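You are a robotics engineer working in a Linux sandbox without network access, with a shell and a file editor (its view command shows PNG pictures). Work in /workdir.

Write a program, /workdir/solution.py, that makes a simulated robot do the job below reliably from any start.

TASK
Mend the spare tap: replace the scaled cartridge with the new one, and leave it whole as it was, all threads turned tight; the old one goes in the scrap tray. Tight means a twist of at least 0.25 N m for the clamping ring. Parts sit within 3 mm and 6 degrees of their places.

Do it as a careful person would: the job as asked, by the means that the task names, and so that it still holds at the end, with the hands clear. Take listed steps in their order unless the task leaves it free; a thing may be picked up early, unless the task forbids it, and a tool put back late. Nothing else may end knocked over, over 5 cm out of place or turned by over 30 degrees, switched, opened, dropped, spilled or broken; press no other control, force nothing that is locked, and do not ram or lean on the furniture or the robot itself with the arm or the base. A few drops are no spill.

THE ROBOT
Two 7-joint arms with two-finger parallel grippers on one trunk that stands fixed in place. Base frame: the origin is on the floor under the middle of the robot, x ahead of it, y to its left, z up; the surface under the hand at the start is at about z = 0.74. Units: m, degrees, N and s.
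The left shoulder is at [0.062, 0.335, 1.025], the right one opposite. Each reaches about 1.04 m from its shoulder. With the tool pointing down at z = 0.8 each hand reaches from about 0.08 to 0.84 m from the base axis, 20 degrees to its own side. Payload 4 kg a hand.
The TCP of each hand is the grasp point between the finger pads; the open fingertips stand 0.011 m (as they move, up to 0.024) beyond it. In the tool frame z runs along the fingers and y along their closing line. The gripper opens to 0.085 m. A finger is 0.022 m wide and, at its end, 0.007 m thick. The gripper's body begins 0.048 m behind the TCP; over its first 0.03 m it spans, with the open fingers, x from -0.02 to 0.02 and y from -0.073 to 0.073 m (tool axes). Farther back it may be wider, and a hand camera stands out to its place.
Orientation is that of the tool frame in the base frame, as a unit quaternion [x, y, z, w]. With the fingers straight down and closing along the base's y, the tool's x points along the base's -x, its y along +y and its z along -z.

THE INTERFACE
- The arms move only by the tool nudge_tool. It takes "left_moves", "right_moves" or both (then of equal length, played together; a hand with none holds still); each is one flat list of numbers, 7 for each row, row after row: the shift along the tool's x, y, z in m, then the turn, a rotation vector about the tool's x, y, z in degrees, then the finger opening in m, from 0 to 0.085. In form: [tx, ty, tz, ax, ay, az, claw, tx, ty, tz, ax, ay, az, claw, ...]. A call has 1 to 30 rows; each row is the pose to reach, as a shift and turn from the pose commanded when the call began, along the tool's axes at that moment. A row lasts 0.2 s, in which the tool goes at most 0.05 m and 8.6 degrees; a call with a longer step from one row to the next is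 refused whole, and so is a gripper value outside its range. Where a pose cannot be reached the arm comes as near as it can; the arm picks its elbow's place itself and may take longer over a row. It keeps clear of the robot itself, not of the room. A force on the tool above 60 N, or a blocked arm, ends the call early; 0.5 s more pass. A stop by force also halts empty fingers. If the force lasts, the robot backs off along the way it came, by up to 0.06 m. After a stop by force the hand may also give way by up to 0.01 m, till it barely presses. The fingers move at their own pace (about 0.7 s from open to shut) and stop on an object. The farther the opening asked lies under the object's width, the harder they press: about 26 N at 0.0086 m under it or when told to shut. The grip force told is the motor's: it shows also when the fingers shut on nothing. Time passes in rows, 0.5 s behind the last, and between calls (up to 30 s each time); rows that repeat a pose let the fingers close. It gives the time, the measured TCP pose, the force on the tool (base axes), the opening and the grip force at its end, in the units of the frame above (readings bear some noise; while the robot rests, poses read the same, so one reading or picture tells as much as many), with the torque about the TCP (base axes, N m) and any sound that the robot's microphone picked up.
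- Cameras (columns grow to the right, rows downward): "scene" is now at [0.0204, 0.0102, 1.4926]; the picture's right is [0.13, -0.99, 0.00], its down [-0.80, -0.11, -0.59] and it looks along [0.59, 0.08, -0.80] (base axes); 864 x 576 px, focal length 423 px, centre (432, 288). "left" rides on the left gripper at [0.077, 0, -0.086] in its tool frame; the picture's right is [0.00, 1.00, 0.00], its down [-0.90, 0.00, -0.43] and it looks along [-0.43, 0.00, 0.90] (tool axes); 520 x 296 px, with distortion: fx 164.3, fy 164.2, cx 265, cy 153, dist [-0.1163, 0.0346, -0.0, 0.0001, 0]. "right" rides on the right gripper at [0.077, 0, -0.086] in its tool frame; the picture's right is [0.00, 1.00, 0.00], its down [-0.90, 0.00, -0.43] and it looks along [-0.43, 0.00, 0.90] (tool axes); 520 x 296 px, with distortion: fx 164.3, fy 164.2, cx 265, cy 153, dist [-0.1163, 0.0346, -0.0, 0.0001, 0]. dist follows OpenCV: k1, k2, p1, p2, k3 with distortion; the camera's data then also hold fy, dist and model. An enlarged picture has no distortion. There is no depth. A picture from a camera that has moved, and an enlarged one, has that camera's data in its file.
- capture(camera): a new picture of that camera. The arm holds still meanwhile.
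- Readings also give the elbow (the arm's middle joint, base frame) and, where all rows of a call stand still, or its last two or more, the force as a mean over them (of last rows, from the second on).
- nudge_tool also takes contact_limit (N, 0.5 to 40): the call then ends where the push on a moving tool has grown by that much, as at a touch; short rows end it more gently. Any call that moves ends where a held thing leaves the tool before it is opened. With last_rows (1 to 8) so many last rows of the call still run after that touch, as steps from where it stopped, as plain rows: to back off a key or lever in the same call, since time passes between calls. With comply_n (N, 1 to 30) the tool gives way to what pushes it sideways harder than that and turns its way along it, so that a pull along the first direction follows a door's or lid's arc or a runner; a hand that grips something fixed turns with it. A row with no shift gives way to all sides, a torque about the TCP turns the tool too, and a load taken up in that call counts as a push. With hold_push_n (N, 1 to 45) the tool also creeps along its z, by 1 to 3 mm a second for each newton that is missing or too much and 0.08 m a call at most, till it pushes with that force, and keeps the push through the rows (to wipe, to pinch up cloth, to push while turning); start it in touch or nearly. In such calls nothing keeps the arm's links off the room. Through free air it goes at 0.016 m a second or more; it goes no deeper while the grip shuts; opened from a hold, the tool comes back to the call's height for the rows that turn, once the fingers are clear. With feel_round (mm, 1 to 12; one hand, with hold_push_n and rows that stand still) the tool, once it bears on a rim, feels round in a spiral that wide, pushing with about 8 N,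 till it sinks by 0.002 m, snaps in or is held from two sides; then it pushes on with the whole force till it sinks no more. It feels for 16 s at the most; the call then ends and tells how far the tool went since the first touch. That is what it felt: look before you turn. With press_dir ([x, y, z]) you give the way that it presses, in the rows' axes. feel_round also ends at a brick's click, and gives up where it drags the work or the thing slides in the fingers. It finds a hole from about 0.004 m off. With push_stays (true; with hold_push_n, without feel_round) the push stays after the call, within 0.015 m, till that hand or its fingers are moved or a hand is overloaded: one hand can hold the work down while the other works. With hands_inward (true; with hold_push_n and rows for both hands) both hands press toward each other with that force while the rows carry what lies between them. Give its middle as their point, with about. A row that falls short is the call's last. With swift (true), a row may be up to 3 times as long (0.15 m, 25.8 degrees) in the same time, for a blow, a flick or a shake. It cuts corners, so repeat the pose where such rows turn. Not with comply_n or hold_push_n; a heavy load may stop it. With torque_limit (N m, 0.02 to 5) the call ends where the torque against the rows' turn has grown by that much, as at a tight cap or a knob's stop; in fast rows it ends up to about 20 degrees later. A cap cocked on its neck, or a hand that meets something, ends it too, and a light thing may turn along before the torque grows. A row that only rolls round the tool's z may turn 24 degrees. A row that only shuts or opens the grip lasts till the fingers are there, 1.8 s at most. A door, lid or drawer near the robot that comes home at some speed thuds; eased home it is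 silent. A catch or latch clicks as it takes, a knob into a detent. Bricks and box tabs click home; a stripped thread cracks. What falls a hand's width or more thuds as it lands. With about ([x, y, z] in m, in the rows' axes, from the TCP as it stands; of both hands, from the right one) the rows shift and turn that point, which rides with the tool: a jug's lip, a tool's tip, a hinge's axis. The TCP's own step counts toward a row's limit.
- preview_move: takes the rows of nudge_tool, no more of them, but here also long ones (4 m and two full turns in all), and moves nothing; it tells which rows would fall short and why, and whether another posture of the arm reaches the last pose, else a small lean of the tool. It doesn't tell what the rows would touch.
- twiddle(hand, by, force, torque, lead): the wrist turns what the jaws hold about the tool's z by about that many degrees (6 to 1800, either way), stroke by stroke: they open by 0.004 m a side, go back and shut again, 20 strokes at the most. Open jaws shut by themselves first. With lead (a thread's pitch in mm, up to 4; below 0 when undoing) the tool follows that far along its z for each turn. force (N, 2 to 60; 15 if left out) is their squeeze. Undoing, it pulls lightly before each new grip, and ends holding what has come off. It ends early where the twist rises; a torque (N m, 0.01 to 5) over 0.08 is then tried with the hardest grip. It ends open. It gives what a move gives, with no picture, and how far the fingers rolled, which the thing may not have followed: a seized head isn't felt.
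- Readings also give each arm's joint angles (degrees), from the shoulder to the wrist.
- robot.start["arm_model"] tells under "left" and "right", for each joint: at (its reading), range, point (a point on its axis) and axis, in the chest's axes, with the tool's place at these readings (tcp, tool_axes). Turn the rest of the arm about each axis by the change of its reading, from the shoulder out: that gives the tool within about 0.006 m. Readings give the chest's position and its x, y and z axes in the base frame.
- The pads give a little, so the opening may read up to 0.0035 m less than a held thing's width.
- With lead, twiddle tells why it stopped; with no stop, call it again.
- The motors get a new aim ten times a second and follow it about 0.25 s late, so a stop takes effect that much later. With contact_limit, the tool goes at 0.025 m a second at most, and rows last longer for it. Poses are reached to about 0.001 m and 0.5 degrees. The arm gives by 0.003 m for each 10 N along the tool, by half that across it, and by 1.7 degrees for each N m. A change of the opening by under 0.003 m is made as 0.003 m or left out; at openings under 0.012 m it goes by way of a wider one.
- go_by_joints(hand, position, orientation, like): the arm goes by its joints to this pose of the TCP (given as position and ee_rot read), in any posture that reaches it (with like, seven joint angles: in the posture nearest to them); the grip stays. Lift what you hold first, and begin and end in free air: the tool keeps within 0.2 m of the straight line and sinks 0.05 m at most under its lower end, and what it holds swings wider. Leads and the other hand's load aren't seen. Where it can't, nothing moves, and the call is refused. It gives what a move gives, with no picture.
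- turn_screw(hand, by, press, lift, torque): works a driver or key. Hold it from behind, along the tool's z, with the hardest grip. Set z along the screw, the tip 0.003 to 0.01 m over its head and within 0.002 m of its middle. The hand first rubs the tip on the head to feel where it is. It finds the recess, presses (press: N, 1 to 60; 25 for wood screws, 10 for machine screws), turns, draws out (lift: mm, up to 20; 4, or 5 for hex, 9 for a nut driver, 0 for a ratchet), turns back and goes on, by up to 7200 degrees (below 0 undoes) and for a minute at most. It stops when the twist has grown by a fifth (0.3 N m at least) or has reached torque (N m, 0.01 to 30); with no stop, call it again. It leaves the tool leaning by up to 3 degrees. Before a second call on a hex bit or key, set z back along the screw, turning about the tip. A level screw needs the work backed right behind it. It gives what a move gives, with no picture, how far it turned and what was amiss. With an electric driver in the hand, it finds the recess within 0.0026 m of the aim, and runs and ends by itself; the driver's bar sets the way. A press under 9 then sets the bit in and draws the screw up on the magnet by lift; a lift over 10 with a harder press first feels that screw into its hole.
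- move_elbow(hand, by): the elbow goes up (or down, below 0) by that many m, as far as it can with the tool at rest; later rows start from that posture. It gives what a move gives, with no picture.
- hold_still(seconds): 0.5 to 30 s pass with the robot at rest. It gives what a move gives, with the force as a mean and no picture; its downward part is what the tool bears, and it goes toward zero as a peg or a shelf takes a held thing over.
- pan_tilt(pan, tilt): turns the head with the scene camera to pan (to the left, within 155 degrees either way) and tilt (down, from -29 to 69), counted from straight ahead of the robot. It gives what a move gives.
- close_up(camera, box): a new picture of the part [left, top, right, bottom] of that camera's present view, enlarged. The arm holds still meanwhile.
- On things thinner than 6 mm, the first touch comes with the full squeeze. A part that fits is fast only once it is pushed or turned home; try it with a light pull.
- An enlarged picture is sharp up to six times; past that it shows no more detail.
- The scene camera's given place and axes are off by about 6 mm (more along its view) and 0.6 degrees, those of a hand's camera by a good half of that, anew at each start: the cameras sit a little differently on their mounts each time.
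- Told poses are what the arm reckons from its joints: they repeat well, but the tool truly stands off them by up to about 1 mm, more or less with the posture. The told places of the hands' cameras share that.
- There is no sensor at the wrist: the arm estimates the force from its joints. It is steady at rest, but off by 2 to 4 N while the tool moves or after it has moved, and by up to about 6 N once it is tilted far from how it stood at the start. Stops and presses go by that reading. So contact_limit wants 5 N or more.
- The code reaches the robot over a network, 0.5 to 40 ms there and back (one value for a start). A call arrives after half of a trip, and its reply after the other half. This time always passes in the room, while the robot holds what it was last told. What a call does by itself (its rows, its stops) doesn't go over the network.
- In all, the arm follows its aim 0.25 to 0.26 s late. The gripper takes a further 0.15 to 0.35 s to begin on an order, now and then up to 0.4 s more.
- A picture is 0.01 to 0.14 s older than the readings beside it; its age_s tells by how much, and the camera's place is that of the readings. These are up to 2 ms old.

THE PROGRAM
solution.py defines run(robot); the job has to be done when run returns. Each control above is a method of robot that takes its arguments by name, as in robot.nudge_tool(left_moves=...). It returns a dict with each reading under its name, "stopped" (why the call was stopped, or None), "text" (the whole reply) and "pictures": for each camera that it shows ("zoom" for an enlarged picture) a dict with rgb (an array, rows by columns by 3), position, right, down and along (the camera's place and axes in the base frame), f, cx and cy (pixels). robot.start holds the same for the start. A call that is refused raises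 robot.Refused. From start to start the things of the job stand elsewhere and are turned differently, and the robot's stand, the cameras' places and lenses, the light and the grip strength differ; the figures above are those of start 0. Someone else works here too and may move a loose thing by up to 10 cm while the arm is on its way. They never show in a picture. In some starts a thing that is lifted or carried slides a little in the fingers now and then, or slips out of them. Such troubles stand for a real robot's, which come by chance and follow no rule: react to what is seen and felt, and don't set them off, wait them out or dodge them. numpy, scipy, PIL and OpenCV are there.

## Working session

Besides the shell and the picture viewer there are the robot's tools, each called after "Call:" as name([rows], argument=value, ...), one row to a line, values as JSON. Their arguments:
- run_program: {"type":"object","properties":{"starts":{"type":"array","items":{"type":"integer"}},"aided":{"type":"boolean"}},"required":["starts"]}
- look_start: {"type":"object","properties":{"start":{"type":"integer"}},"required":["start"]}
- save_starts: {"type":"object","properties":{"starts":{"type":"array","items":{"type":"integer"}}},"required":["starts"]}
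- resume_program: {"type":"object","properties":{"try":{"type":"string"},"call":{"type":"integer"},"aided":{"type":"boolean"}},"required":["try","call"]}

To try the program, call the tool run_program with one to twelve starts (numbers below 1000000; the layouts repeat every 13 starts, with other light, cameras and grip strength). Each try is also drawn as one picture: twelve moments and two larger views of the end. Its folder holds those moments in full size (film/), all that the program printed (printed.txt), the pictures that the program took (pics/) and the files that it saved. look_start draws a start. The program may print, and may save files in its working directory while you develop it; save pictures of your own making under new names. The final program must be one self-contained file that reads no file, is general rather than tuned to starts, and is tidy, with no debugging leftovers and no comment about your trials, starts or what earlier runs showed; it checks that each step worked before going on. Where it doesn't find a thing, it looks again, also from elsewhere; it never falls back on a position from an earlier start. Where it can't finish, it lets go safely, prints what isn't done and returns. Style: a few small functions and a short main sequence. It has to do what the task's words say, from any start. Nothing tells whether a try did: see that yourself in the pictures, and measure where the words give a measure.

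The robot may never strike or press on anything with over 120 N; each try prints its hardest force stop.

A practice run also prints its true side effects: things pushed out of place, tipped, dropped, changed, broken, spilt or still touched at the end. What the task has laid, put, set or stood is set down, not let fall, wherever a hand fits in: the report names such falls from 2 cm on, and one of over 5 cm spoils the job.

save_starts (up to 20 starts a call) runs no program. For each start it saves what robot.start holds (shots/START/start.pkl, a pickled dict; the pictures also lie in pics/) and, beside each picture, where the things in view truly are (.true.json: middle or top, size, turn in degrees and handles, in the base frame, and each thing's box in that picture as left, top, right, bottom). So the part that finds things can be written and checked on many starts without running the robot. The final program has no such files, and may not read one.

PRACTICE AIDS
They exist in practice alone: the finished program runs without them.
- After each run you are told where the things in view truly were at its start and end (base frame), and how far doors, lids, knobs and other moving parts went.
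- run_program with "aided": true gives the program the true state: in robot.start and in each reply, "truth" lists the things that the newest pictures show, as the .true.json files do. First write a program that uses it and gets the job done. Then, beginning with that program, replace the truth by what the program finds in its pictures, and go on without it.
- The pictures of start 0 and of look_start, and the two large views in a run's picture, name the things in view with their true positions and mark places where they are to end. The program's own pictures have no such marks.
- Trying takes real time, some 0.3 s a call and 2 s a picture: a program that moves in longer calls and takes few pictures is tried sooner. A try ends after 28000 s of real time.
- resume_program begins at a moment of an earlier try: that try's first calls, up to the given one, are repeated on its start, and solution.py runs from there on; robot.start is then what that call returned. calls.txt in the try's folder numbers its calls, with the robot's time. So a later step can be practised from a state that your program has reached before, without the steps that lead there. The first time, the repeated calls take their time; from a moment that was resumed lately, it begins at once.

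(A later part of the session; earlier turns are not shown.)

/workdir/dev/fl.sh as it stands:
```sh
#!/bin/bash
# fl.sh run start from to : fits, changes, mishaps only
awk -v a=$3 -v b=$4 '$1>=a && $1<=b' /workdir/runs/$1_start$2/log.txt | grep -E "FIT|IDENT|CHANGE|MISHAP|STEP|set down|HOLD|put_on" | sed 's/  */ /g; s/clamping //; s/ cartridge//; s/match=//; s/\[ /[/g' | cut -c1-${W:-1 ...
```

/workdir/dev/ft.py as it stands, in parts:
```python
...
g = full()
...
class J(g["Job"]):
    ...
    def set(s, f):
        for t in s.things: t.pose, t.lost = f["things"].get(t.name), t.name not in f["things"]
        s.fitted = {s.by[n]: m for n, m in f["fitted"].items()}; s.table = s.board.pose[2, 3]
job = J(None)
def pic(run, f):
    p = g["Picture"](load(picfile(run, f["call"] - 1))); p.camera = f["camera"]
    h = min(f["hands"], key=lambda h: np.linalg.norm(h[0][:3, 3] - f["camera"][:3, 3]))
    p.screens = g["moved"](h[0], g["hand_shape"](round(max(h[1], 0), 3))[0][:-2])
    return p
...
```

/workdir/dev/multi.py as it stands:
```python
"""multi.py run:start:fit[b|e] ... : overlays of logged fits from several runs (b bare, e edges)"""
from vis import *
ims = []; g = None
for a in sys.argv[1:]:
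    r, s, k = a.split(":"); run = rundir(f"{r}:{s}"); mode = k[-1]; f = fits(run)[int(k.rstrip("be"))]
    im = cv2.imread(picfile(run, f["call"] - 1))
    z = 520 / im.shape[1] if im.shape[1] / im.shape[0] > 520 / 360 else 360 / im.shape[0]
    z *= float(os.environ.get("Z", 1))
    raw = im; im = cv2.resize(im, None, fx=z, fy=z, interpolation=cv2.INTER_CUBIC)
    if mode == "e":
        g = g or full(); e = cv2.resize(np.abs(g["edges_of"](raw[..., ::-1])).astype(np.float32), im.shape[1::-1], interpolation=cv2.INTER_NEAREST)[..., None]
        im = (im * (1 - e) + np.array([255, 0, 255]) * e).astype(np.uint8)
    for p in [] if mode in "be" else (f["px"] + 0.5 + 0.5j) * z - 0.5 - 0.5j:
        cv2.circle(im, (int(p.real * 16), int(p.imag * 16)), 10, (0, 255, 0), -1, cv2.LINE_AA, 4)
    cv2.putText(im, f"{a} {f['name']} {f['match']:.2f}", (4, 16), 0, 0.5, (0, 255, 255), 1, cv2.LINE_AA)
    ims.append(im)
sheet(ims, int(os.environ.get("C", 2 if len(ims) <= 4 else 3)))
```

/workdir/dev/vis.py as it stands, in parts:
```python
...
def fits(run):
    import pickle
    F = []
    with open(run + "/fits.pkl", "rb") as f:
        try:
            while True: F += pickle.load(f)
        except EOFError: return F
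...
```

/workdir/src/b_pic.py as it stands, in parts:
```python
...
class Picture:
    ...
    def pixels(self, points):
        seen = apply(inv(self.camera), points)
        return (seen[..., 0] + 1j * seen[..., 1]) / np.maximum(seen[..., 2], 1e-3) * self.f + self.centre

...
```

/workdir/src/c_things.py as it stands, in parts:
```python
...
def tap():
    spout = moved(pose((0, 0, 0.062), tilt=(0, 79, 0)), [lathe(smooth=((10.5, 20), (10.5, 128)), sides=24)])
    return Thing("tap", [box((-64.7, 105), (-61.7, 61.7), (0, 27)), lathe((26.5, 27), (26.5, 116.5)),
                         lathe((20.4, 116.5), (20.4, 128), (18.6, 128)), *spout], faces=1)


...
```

```bash
cd /workdir/dev; export OMP_NUM_THREADS=1; ./fl.sh 022 14 100 175 | grep -v "match=0.[012]" | cut -c1-190 | head -70
```

```text
 106 202.5 FIT 35 tap 0.66 col=0.70 p=[0.593 0.0606 0.7476] h=-89.9 tilt=0.0 TRUE [0.593, 0.026, 0.812] yaw 0.0 tilt 0 err=[0.1 1.6 -0.4]
 113 212.9 STEP take_off ring real 227
 116 224.1 set down ring high -0.0017
 118 226.1 STEP scrap scaled real 242
 122 233.7 FIT 36 tap 0.64 col=0.59 p=[0.5921 0.0602 0.7476] h=-89.8 tilt=0.0 TRUE [0.593, 0.026, 0.812] yaw 0.0 tilt 0 err=[-0.8 1.2 -0.4]
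 127 241.6 MISHAP INJECTED drop of the scaled
 129 245.4 CHANGE [0.5898 0.1635 0.7626] 0.62
 129 245.4 CHANGE [0.5734 0.1236 0.7896] 0.56
 129 245.4 CHANGE [0.6094 0.1273 0.7626] 0.51
 129 245.4 CHANGE [0.554 0.1838 0.7626] 0.39
 129 245.4 CHANGE [0.622 0.1872 0.7626] 0.34
 132 250.1 FIT 37 scaled 0.18 col=1.00 p=[0.5897 0.1423 0.7516] h=59.4 tilt=0.0 TRUE [0.592, 0.153, 0.776] yaw -9.0 tilt 133 err=[-2.3 -10.1 11.1]
 132 250.1 FIT 38 scaled 0.28 col=1.00 p=[0.5901 0.1501 0.7554] h=58.4 tilt=12.0 TRUE [0.592, 0.153, 0.776] yaw -9.0 tilt 133 err=[-2.1 -6.7 12.9]
 132 250.1 FIT 39 scaled 0.12 col=0.83 p=[0.5798 0.2224 0.769 ] h=110.5 tilt=90.0 TRUE [0.592, 0.153, 0.776] yaw -9.0 tilt 133 err=[-5.7 38.4 -5.5]
 132 250.1 FIT 40 scaled 0.18 col=0.85 p=[0.5794 0.222 0.7702] h=-135.3 tilt=94.5 TRUE [0.592, 0.153, 0.776] yaw -9.0 tilt 133 err=[-6.7 37.6 -6.8]
 135 253.9 FIT 41 scaled 0.19 col=0.97 p=[0.5899 0.145 0.7746] h=-5.6 tilt=0.0 TRUE [0.592, 0.153, 0.776] yaw -9.0 tilt 133 err=[-0.7 -8. 34.1]
 135 253.9 FIT 42 scaled 0.26 col=0.94 p=[0.5917 0.1533 0.7773] h=-5.3 tilt=9.5 TRUE [0.592, 0.153, 0.776] yaw -9.0 tilt 133 err=[0.1 -2.6 35.3]
 135 253.9 FIT 43 scaled 0.20 col=1.00 p=[0.5938 0.1638 0.765 ] h=78.9 tilt=90.0 TRUE [0.592, 0.153, 0.776] yaw -9.0 tilt 133 err=[-1.7 -22.7 -9.5]
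 135 253.9 FIT 44 scaled 0.25 col=1.00 p=[0.5925 0.1619 0.7664] h=153.7 tilt=86.6 TRUE [0.592, 0.153, 0.776] yaw -9.0 tilt 133 err=[-2.2 -25.2 -7.1]
 138 257.7 FIT 45 scaled 0.19 col=1.00 p=[0.5905 0.1415 0.7746] h=58.2 tilt=0.0 TRUE [0.592, 0.153, 0.776] yaw -9.0 tilt 133 err=[-1.5 -11. 34.1]
 138 257.7 FIT 46 scaled 0.29 col=1.00 p=[0.5892 0.1479 0.7771] h=58.3 tilt=10.7 TRUE [0.592, 0.153, 0.776] yaw -9.0 tilt 133 err=[-0.4 -7.4 34.8]
 138 257.7 FIT 47 scaled 0.30 col=0.68 p=[0.6245 0.1613 0.765 ] h=89.4 tilt=90.0 TRUE [0.592, 0.153, 0.776] yaw -9.0 tilt 133 err=[32.3 -27.1 -9.5]
 138 257.7 FIT 48 scaled 0.40 col=0.68 p=[0.6242 0.1612 0.7651] h=88.7 tilt=89.2 TRUE [0.592, 0.153, 0.776] yaw -9.0 tilt 133 err=[32.1 -27.2 -9.2]
 141 261.7 FIT 49 scaled 0.16 col=0.06 p=[0.5598 0.1681 0.7516] h=25.4 tilt=0.0 TRUE [0.592, 0.153, 0.776] yaw -9.0 tilt 133 err=[-31.3 15.1 11.1]
 141 261.7 FIT 50 scaled 0.17 col=0.12 p=[0.5646 0.1732 0.7546] h=25.6 tilt=10.0 TRUE [0.592, 0.153, 0.776] yaw -9.0 tilt 133 err=[-29.8 18.2 12.5]
 141 261.7 FIT 51 scaled 0.26 col=0.70 p=[0.5613 0.1494 0.765 ] h=-87.9 tilt=90.0 TRUE [0.592, 0.153, 0.776] yaw -9.0 tilt 133 err=[-31.3 31.6 -9.5]
 141 261.7 FIT 52 scaled 0.21 col=0.73 p=[0.5626 0.1476 0.7655] h=-97.2 tilt=87.0 TRUE [0.592, 0.153, 0.776] yaw -9.0 tilt 133 err=[-30.5 29.6 -8.2]
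 144 265.6 FIT 53 scaled 0.19 col=0.96 p=[0.5919 0.1547 0.7476] h=61.4 tilt=0.0 TRUE [0.592, 0.153, 0.776] yaw -9.0 tilt 133 err=[-0.1 2.5 7.1]
 144 265.6 FIT 54 scaled 0.24 col=0.99 p=[0.5916 0.155 0.7502] h=64.7 tilt=9.0 TRUE [0.592, 0.153, 0.776] yaw -9.0 tilt 133 err=[-0.5 -0.8 8.4]
 144 265.6 FIT 55 scaled 0.17 col=0.98 p=[0.5843 0.2337 0.769 ] h=100.5 tilt=90.0 TRUE [0.592, 0.153, 0.776] yaw -9.0 tilt 133 err=[-4.4 47. -5.5]
 144 265.6 FIT 56 scaled 0.16 col=0.99 p=[0.5841 0.2342 0.7686] h=-52.7 tilt=92.8 TRUE [0.592, 0.153, 0.776] yaw -9.0 tilt 133 err=[-4.9 47.3 -7.5]
 147 271.9 FIT 57 scaled 0.09 col=0.53 p=[0.6153 0.1412 0.7746] h=-0.2 tilt=0.0 TRUE [0.592, 0.153, 0.776] yaw -9.0 tilt 133 err=[24.8 -11.8 34.1]
 147 271.9 FIT 58 scaled 0.11 col=0.41 p=[0.6251 0.1397 0.7774] h=-0.2 tilt=9.3 TRUE [0.592, 0.153, 0.776] yaw -9.0 tilt 133 err=[30.6 -11.8 35.5]
 147 271.9 FIT 59 scaled 0.19 col=1.00 p=[0.6537 0.1102 0.765 ] h=0.5 tilt=90.0 TRUE [0.592, 0.153, 0.776] yaw -9.0 tilt 133 err=[26.2 -43. -9.5]
 147 271.9 FIT 60 scaled 0.33 col=1.00 p=[0.6545 0.1081 0.7704] h=142.4 tilt=95.1 TRUE [0.592, 0.153, 0.776] yaw -9.0 tilt 133 err=[27.8 -44.9 -7. ]
 147 271.9 IDENT scaled 0.29 tilt 95
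 150 277.1 FIT 61 scaled 0.22 col=1.00 p=[0.5893 0.1396 0.7476] h=26.9 tilt=0.0 TRUE [0.592, 0.153, 0.776] yaw -9.0 tilt 133 err=[-1.9 -13.4 7.1]
 150 277.1 FIT 62 scaled 0.24 col=1.00 p=[0.5903 0.1511 0.7507] h=24.0 tilt=11.7 TRUE [0.592, 0.153, 0.776] yaw -9.0 tilt 133 err=[-1.2 -5.5 8.3]
 150 277.1 FIT 63 scaled 0.16 col=0.65 p=[0.5865 0.1285 0.792 ] h=-110.3 tilt=90.0 TRUE [0.592, 0.153, 0.776] yaw -9.0 tilt 133 err=[0.8 6.6 17.5]
 150 277.1 FIT 64 scaled 0.18 col=0.71 p=[0.5862 0.1316 0.7929] h=-153.7 tilt=84.0 TRUE [0.592, 0.153, 0.776] yaw -9.0 tilt 133 err=[1.3 9.2 20.2]
 153 281.5 FIT 65 scaled 0.01 col=0.91 p=[0.5597 0.0416 0.7746] h=0.2 tilt=0.0 TRUE [0.592, 0.153, 0.776] yaw -9.0 tilt 133 err=[-30.9 -111.4 34.1]
 153 281.5 FIT 66 scaled 0.14 col=0.87 p=[0.5567 0.0432 0.7746] h=2.8 tilt=2.6 TRUE [0.592, 0.153, 0.776] yaw -9.0 tilt 133 err=[-34.8 -110.4 33.9]
 153 281.5 FIT 67 scaled 0.06 col=0.83 p=[0.5969 0.0378 0.792 ] h=12.2 tilt=90.0 TRUE [0.592, 0.153, 0.776] yaw -9.0 tilt 133 err=[-28.4 -119. 17.5]
 153 281.5 FIT 68 scaled 0.06 col=0.85 p=[0.5918 0.0364 0.7934] h=-96.6 tilt=93.5 TRUE [0.592, 0.153, 0.776] yaw -9.0 tilt 133 err=[-33.3 -120.5 17. ]
 153 281.5 FIT 69 scaled 0.49 col=0.83 p=[0.5938 0.0591 0.8688] h=-87.8 tilt=3.5 TRUE [0.592, 0.153, 0.776] yaw -9.0 tilt 133 err=[1.4 -93.6 127.8]
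 156 285.5 FIT 70 scaled 0.08 col=0.84 p=[0.5764 0.0434 0.7746] h=28.0 tilt=0.0 TRUE [0.592, 0.153, 0.776] yaw -9.0 tilt 133 err=[-14.8 -109.6 34.1]
 156 285.5 FIT 71 scaled 0.22 col=0.76 p=[0.5795 0.0384 0.7746] h=30.4 tilt=1.1 TRUE [0.592, 0.153, 0.776] yaw -9.0 tilt 133 err=[-12.5 -114.5 34. ]
 156 285.5 FIT 72 scaled 0.10 col=0.61 p=[0.6143 0.0428 0.792 ] h=-29.2 tilt=90.0 TRUE [0.592, 0.153, 0.776] yaw -9.0 tilt 133 err=[-5.5 -98.6 17.5]
 156 285.5 FIT 73 scaled 0.19 col=0.63 p=[0.6138 0.0429 0.7918] h=-30.5 tilt=87.3 TRUE [0.592, 0.153, 0.776] yaw -9.0 tilt 133 err=[-5.9 -98.3 18.1]
 156 285.5 FIT 74 scaled 0.30 col=0.71 p=[0.5937 0.0616 0.856 ] h=-88.1 tilt=13.7 TRUE [0.592, 0.153, 0.776] yaw -9.0 tilt 133 err=[2.1 -97.1 113. ]
 156 285.5 IDENT scaled 0.34 tilt 14
 159 289.4 FIT 75 scaled 0.37 col=0.58 p=[0.5929 0.0542 0.856 ] h=-85.1 tilt=13.7 TRUE [0.592, 0.153, 0.776] yaw -9.0 tilt 133 err=[1.6 -104.4 113. ]
 159 289.4 FIT 76 scaled 0.47 col=0.60 p=[0.5865 0.055 0.8583] h=-88.0 tilt=20.4 TRUE [0.592, 0.153, 0.776] yaw -9.0 tilt 133 err=[-2.1 -104.7 113.6]
 162 292.4 FIT 77 scaled 0.32 col=0.54 p=[0.5889 0.0528 0.8583] h=-89.8 tilt=20.4 TRUE [0.592, 0.153, 0.776] yaw -9.0 tilt 133 err=[0.1 -107. 113.6]
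 162 292.4 FIT 78 scaled 0.49 col=0.54 p=[0.5907 0.0574 0.8623] h=-91.1 tilt=30.2 TRUE [0.592, 0.153, 0.776] yaw -9.0 tilt 133 err=[1.7 -106.8 114. ]
 167 298.0 MISHAP the fingers missed the scaled
 170 302.8 CHANGE [0.5898 0.1635 0.7626] 0.62
 170 302.8 CHANGE [0.5734 0.1236 0.7896] 0.55
 170 302.8 CHANGE [0.6094 0.1273 0.7626] 0.50
 170 302.8 CHANGE [0.554 0.1838 0.7626] 0.40
 170 302.8 CHANGE [0.622 0.1872 0.7626] 0.34
 173 307.4 FIT 79 scaled 0.20 col=1.00 p=[0.5891 0.1413 0.7516] h=35.4 tilt=0.0 TRUE [0.592, 0.153, 0.776] yaw -9.0 tilt 133 err=[-2.7 -11.7 11.1]
 173 307.4 FIT 80 scaled 0.23 col=1.00 p=[0.5896 0.1492 0.7553] h=37.8 tilt=11.8 TRUE [0.592, 0.153, 0.776] yaw -9.0 tilt 133 err=[-2.5 -7.5 12.9]
 173 307.4 FIT 81 scaled 0.12 col=0.83 p=[0.5793 0.2227 0.769 ] h=111.2 tilt=90.0 TRUE [0.592, 0.153, 0.776] yaw -9.0 tilt 133 err=[-5.9 38.9 -5.5]
 173 307.4 FIT 82 scaled 0.14 col=0.85 p=[0.5789 0.2222 0.7703] h=-158.5 tilt=90.3 TRUE [0.592, 0.153, 0.776] yaw -9.0 tilt 133 err=[-6.6 38. -4.4]
```

```bash
cd /workdir/dev; export OMP_NUM_THREADS=1; python3 multi.py 022:14:37b 022:14:69 022:14:74 022:14:74b 022:14:78 022:14:47
```

```text
(no output)
```

View /tmp/m.png

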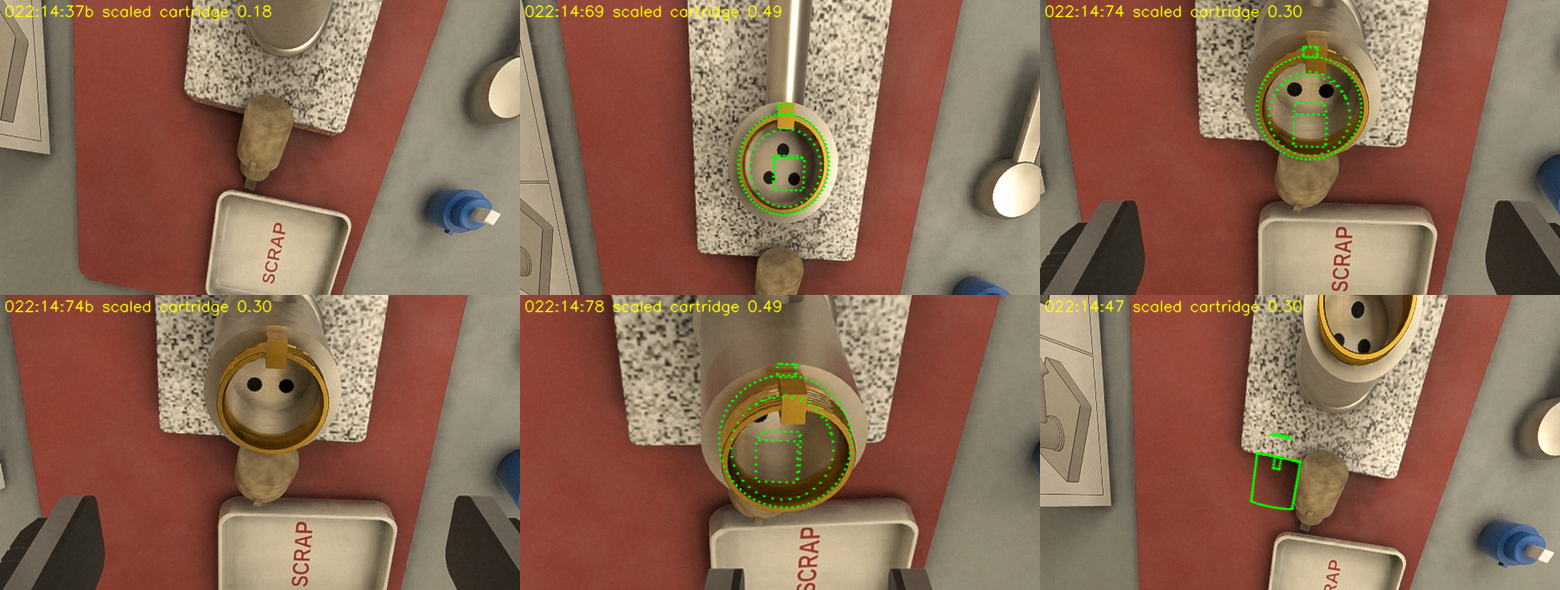

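```bash
cd /workdir/dev; export OMP_NUM_THREADS=1; cat > col.py <<'EOF'
from ft import *
import glob
def hs(p, pts):
    hsv = cv2.cvtColor(cv2.blur(p.rgb, (3, 3)).astype(np.float32), cv2.COLOR_RGB2HSV)
    v = g["sample"](hsv, p.pixels(pts)[None])[0]
    return " ".join(f"{n}{np.percentile(v[:, i], [15, 50, 85]).round(2 if i == 1 else 0)}" for i, n in enumerate("hs"))
ims = []
for run in sorted(glob.glob("../runs/02[012]_*")):
    F = fits(run); out = []
    for want in (["scaled cartridge"], []):
        f = next((f for f in F if f["name"] == "tap" and list(f["fitted"]) == want and f["match"] > 0.4), None)
        if f is None: continue
        job.set(f); p = pic(run, f); m = f["pose"] @ g["up"](0.092); eye = p.camera[:3, 3]
        pts = g["apply"](m, job.old.skin); pts = pts[~g["hidden"](p.screens + g["moved"](m, job.old.solids) + g["moved"](f["pose"], job.tap.solids), pts, eye)]
        if want: out.append("old " + hs(p, pts))
        else: out.append("bore " + hs(p, g["apply"](f["pose"], g["grid"](*[np.linspace(-0.011, 0.011, 9)] * 2) + (0, 0, 0.128))))
    print(run[8:], " | ".join(out))
EOF
python3 col.py
```

```text
(no output)
```

```bash
cd /workdir/dev; cat vis.py; pwd; ls ../runs | tail -3
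```

```text
import sys, json, glob, os
import numpy as np, cv2
np.set_printoptions(precision=4, suppress=True, linewidth=170)
def lib(*names):
    g = {}
    src = "".join(open(f"/workdir/src/{n}.py").read() for n in names)
    exec(compile(src, "lib", "exec"), g)
    return g
def load(path):
    if not os.path.exists(path): path = glob.glob(path)[0]
    d = json.load(open(path[:-4] + ".json"))
    d["rgb"] = cv2.imread(path)[..., ::-1].copy()
    return d
def draw(g, pic, items, scale=2, edges=False, gain=1.3):
    im = cv2.resize(np.clip(pic.rgb[..., ::-1] * gain, 0, 255).astype(np.uint8), None, fx=scale, fy=scale, interpolation=cv2.INTER_CUBIC)
    if edges:
        e = cv2.resize(np.abs(pic.edges).astype(np.float32), None, fx=scale, fy=scale, interpolation=cv2.INTER_NEAREST)[..., None] * 0.8
        im = (im * (1 - e) + np.array([255, 0, 255]) * e).astype(np.uint8)
    for solids, m in items:
        pts, *_ = pic.outline(solids, m)
        for z in (pic.pixels(pts) + 0.5 + 0.5j) * scale - 0.5 - 0.5j:
            cv2.circle(im, (int(z.real * 16), int(z.imag * 16)), 16, (0, 255, 0), -1, cv2.LINE_AA, 4)
    return im
def sheet(ims, cols, out="/tmp/m.png"):
    h, w = max(i.shape[0] for i in ims), max(i.shape[1] for i in ims)
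    ims = [cv2.copyMakeBorder(i, 0, h - i.shape[0], 0, w - i.shape[1], 0) for i in ims]
    while len(ims) % cols: ims.append(np.zeros_like(ims[0]))
    cv2.imwrite(out, np.vstack([np.hstack(ims[i:i + cols]) for i in range(0, len(ims), cols)]))
def picfile(run, call):
    calls = [int(l.split()[0]) for l in open(run + "/calls.txt") if "close_up" in l]
    return sorted(glob.glob(run + "/pics/*zoom.png"), key=lambda f: int(os.path.basename(f).split("_")[0]))[calls.index(call)]
def fits(run):
    import pickle
    F = []
    with open(run + "/fits.pkl", "rb") as f:
        try:
            while True: F += pickle.load(f)
        except EOFError: return F
def rundir(name):
    a, _, b = name.partition(":")
    return glob.glob(f"/workdir/runs/{a}_start{b}" if b else f"/workdir/runs/{a}*")[0]
def fitpic(g, run, k):
    run = rundir(run)
    f = fits(run)[k]
    p = g["Picture"](load(picfile(run, f["call"] - 1))); p.camera = f["camera"]
    return p, f
def full():
    os.chdir("/tmp"); g = {}; exec(open("/workdir/solution.py").read(), g); return g
/workdir/dev
022_start39
022_start41
022_start44
```

```bash
cd /workdir/dev; export OMP_NUM_THREADS=1; sed -i 's#"../runs/#"/workdir/runs/#; s/run\[8:\]/run[14:]/' col.py; python3 col.py
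```

```text
020_start13 old h[34. 36. 39.] s[0.39 0.42 0.6 ] | bore h[213. 220. 228.] s[0.19 0.43 0.73]
020_start14 old h[35. 36. 38.] s[0.43 0.47 0.7 ] | bore h[211. 219. 228.] s[0.15 0.34 0.67]
020_start16 old h[38. 39. 42.] s[0.34 0.38 0.47] | bore h[214. 219. 223.] s[0.19 0.45 0.72]
020_start17 old h[35. 37. 39.] s[0.36 0.39 0.59] | bore h[215. 218. 224.] s[0.35 0.55 0.76]
020_start20 old h[33. 34. 36.] s[0.42 0.45 0.54]
020_start25 old h[34. 36. 37.] s[0.38 0.42 0.58] | bore h[215. 222. 239.] s[0.18 0.41 0.7 ]
020_start26 old h[33. 35. 37.] s[0.36 0.39 0.58] | bore h[215. 220. 228.] s[0.26 0.53 0.75]
020_start27 old h[33. 34. 36.] s[0.42 0.45 0.68] | bore h[213. 221. 231.] s[0.21 0.43 0.75]
020_start28 old h[33. 35. 37.] s[0.4  0.43 0.49] | bore h[213. 221. 232.] s[0.18 0.39 0.68]
020_start29 old h[33. 34. 36.] s[0.44 0.47 0.55] | bore h[212. 222. 240.] s[0.14 0.32 0.67]
020_start30 old h[34. 36. 38.] s[0.38 0.41 0.62] | bore h[215. 220. 227.] s[0.28 0.54 0.78]
020_start31 old h[36. 38. 40.] s[0.35 0.38 0.53] | bore h[214. 220. 226.] s[0.18 0.42 0.7 ]
021_start17 old h[35. 37. 39.] s[0.37 0.39 0.57] | bore h[215. 218. 223.] s[0.36 0.56 0.75]
021_start20 
021_start32 old h[33. 35. 38.] s[0.32 0.36 0.47] | bore h[216. 223. 237.] s[0.22 0.43 0.75]
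021_start33 old h[33. 35. 37.] s[0.36 0.39 0.57] | bore h[216. 219. 225.] s[0.36 0.57 0.77]
021_start35 
021_start38 old h[32. 34. 35.] s[0.36 0.39 0.47] | bore h[216. 224. 239.] s[0.22 0.43 0.74]
022_start14 old h[35. 36. 38.] s[0.43 0.46 0.69]
022_start17 old h[35. 37. 39.] s[0.37 0.4  0.58]
022_start20 old h[33. 34. 36.] s[0.39 0.43 0.57]
022_start33 old h[33. 35. 37.] s[0.36 0.39 0.56] | bore h[214. 222. 234.] s[0.23 0.44 0.76]
022_start35 old h[35. 37. 39.] s[0.39 0.43 0.59] | bore h[213. 217. 221.] s[0.27 0.5  0.7 ]
022_start39 old h[34. 36. 37.] s[0.38 0.41 0.58] | bore h[213. 220. 227.] s[0.2  0.41 0.72]
022_start41 old h[31. 32. 34.] s[0.42 0.47 0.52] | bore h[214. 224. 244.] s[0.15 0.37 0.67]
022_start44 old h[29. 30. 32.] s[0.46 0.49 0.65] | bore h[212. 224. 250.] s[0.17 0.33 0.7 ]
```

```bash
cd /workdir/dev; cat ed.py build.py; cp -r ../src /tmp/src_022; grep -h -B3 -A12 "slipped" ../runs/020_start14/log.txt | cut -c1-200 | head -60
```

```text
def sub(p, a, b):
    p = "/workdir/src/" + p
    s = open(p).read(); assert s.count(a) == 1, (p, a, s.count(a)); open(p, 'w').write(s.replace(a, b))
def between(p, a, b, new):
    p = "/workdir/src/" + p
    s = open(p).read(); i = s.index(a); j = s.index(b, i) if b else len(s); open(p, 'w').write(s[:i] + new + s[j:])
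import sys, re, glob
final = "final" in sys.argv
files = sorted(glob.glob("/workdir/src/[a-y]_*.py")) + ([] if final else ["/workdir/src/z_dev.py"])
s = "".join(open(f).read() for f in files)
if final: s = "".join(l for l in s.splitlines(True) if not l.rstrip().endswith("#dev"))
open("/workdir/solution.py", "w").write(s)
compile(s, "solution.py", "exec"); print(len(s.splitlines()), "lines")
  47   88.8    l p=[0.5916 0.0593 0.9343] h=-90.5 tilt=0.3 err=[-1.1 -0.6 -1.5] F=[-0.8, 0.1, -2.2] Tz=-0.09 w=0.0442 wr=56 q56=12,75  ['heard: pop']
  48   90.6    l p=[0.5207 0.0159 0.9435] h=-90.3 tilt=0.5 err=[111.2  68.8 149.7] F=[1.4, 0.3, -0.6] Tz=0.02 w=0.0333 wr=48 q56=12,71  ['heard: thud', 'stopped in row 7 (left hand): the held thing le
  49   92.2    l p=[0.5207 0.0161 0.9437] h=-90.3 tilt=0.5 err= F=[1.0, 0.1, -0.5] Tz=0.03 w=0.064 wr=48 q56=12,71  
  49   92.2 MISHAP the lever slipped out of the hand
  50   93.9    l p=[0.53   0.0598 0.9693] h=-97.0 tilt=0.1 err=[ 0.2 -0.1 -0.1] F=[0.3, -0.4, 0.1] Tz=-0.13 w=0.064 wr=59 q56=12,74  
  52   94.9 FIT 17 lever match=0.54 col=0.77 p=[ 0.3967 -0.1049  0.7652] h=-7.7 tilt=180.0 TRUE [0.431, -0.106, 0.753] yaw 85.0 tilt 0 err=[-2.6  1.1 -0.7]
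  52   94.9 FIT 18 lever match=0.61 col=0.77 p=[ 0.3959 -0.1058  0.7627] h=-5.2 tilt=176.0 TRUE [0.431, -0.106, 0.753] yaw 85.0 tilt 0 err=[-2.8 -0.3 -2.9]
  52   94.9 FIT 19 lever match=0.27 col=0.95 p=[0.5902 0.0545 0.8924] h=-90.9 tilt=18.7 TRUE [0.431, -0.106, 0.753] yaw 85.0 tilt 0 err=[155.6 129.6 151.3]
  53  112.1    l p=[ 0.4306 -0.104   0.823 ] h=-110.1 tilt=0.1 err=[ 0.4 -0.7  0.7] F=[0.0, 0.0, 0.2] Tz=-0.05 w=0.064 wr=48 q56=18,58  
  55  113.1 FIT 20 lever match=0.51 col=0.99 p=[ 0.3979 -0.1024  0.7394] h=-2.2 tilt=0.0 TRUE [0.431, -0.106, 0.753] yaw 85.0 tilt 0 err=[-1.4  3.6 -0.7]
  55  113.1 FIT 21 lever match=0.58 col=1.00 p=[ 0.398  -0.1025  0.7395] h=-4.5 tilt=0.3 TRUE [0.431, -0.106, 0.753] yaw 85.0 tilt 0 err=[-1.4  3.5 -0.6]
  55  113.1 STEP take_off shroud real 153
  56  117.8    l p=[0.5916 0.0605 0.9262] h=-90.3 tilt=0.2 err=[-0.7  0.6  0.5] F=[0.9, -0.3, 0.4] Tz=-0.07 w=0.073 wr=56 q56=13,74  
  58  118.8 FIT 22 tap match=0.57 col=0.66 p=[0.5925 0.0598 0.7474] h=-89.7 tilt=0.0 TRUE [0.593, 0.026, 0.812] yaw 0.0 tilt 0 err=[-0.3  0.8 -0.6]
  58  118.8 TRUTH new car [0.408, 0.041, 0.775] y-162.0 t0; clampin [0.593, 0.06, 0.874] y0.0 t0
  59  119.9    l p=[0.5925 0.06   0.9108] h=-89.4 tilt=0.3 err=[0.  0.2 0.1] F=[0.1, 0.8, -0.1] Tz=-0.09 w=0.073 wr=55 q56=13,72  
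--
 219  384.8    l p=[0.4106 0.1275 0.7626] h=-89.5 tilt=0.2 err= F=[0.5, 0.6, 1.4] Tz=-0.07 w=0.0528 wr=66 q56=-7,27  
 220  386.9    l p=[0.4848 0.0999 0.8675] h=-89.8 tilt=0.3 err=[-110.    39.5  -80. ] F=[0.9, -0.5, -1.5] Tz=-0.02 w=0.0285 wr=66 q56=-6,52  ['stopped in row 8 (left hand): the held thing left the too
 221  388.6    l p=[0.4847 0.0998 0.8675] h=-89.7 tilt=0.3 err= F=[0.6, 0.2, -1.0] Tz=-0.01 w=0.0733 wr=66 q56=-6,52  
 221  388.6 MISHAP the shroud slipped out of the hand
 222  391.1    l p=[0.483  0.1762 0.9694] h=-88.8 tilt=0.2 err=[0.2 0.6 0. ] F=[-0.5, -1.0, -0.8] Tz=-0.06 w=0.0733 wr=73 q56=-4,65  
 224  392.1 FIT 46 shroud match=0.56 col=0.42 p=[0.4794 0.2233 0.7778] h=179.1 tilt=90.0 TRUE [0.514, 0.097, 0.775] yaw 93.0 tilt 90 err=[-21.2 126.1   2.8]
 224  392.1 FIT 47 shroud match=0.68 col=0.40 p=[0.4787 0.2233 0.7796] h=-0.6 tilt=92.2 TRUE [0.514, 0.097, 0.775] yaw 93.0 tilt 90 err=[-22.1 126.3   4.3]
 224  392.1 FIT 48 shroud match=0.44 col=0.28 p=[0.5918 0.0554 0.8628] h=-93.2 tilt=16.2 TRUE [0.514, 0.097, 0.775] yaw 93.0 tilt 90 err=[ 76.8 -39.1  98.9]
 225  398.3    l p=[0.491  0.2289 0.8477] h=-73.9 tilt=0.1 err=[-0.2 -0.1 -0.1] F=[0.9, -1.0, -0.1] Tz=-0.01 w=0.0733 wr=70 q56=-9,45  
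 227  399.4 FIT 49 shroud match=0.23 col=0.62 p=[0.5093 0.2307 0.7778] h=-2.1 tilt=90.0 TRUE [0.514, 0.097, 0.775] yaw 93.0 tilt 90 err=[-18.  134.    2.8]
 227  399.4 FIT 50 shroud match=0.21 col=0.62 p=[0.5091 0.2249 0.7785] h=-179.6 tilt=90.5 TRUE [0.514, 0.097, 0.775] yaw 93.0 tilt 90 err=[-17.9 128.5   3.4]
 228  402.6    l p=[0.5155 0.112  0.9692] h=-93.0 tilt=0.3 err=[ 1.  -0.2 -0.2] F=[0.6, 0.0, -0.8] Tz=0.02 w=0.0733 wr=71 q56=-4,70  
 230  403.6 FIT 51 shroud match=0.35 col=1.00 p=[ 0.5303 -0.0089  0.7738] h=-179.2 tilt=90.0 TRUE [0.514, 0.097, 0.775] yaw 93.0 tilt 90 err=[  29.7 -105.8   -1.2]
 230  403.6 FIT 52 shroud match=0.54 col=1.00 p=[ 0.5304 -0.0088  0.7745] h=-178.2 tilt=87.0 TRUE [0.514, 0.097, 0.775] yaw 93.0 tilt 90 err=[  29.6 -105.8   -0. ]
 230  403.6 FIT 53 shroud match=0.47 col=0.25 p=[0.5914 0.0601 0.8594] h=-89.8 tilt=11.5 TRUE [0.514, 0.097, 0.775] yaw 93.0 tilt 90 err=[ 79.3 -36.5  96.4]
 231  410.6    l p=[ 0.5429 -0.0028  0.8632] h=-94.8 tilt=0.3 err=[-1.5 -0.3 -0.6] F=[-0.4, 0.5, -0.1] Tz=-0.06 w=0.0733 wr=65 q56=-6,64  
```

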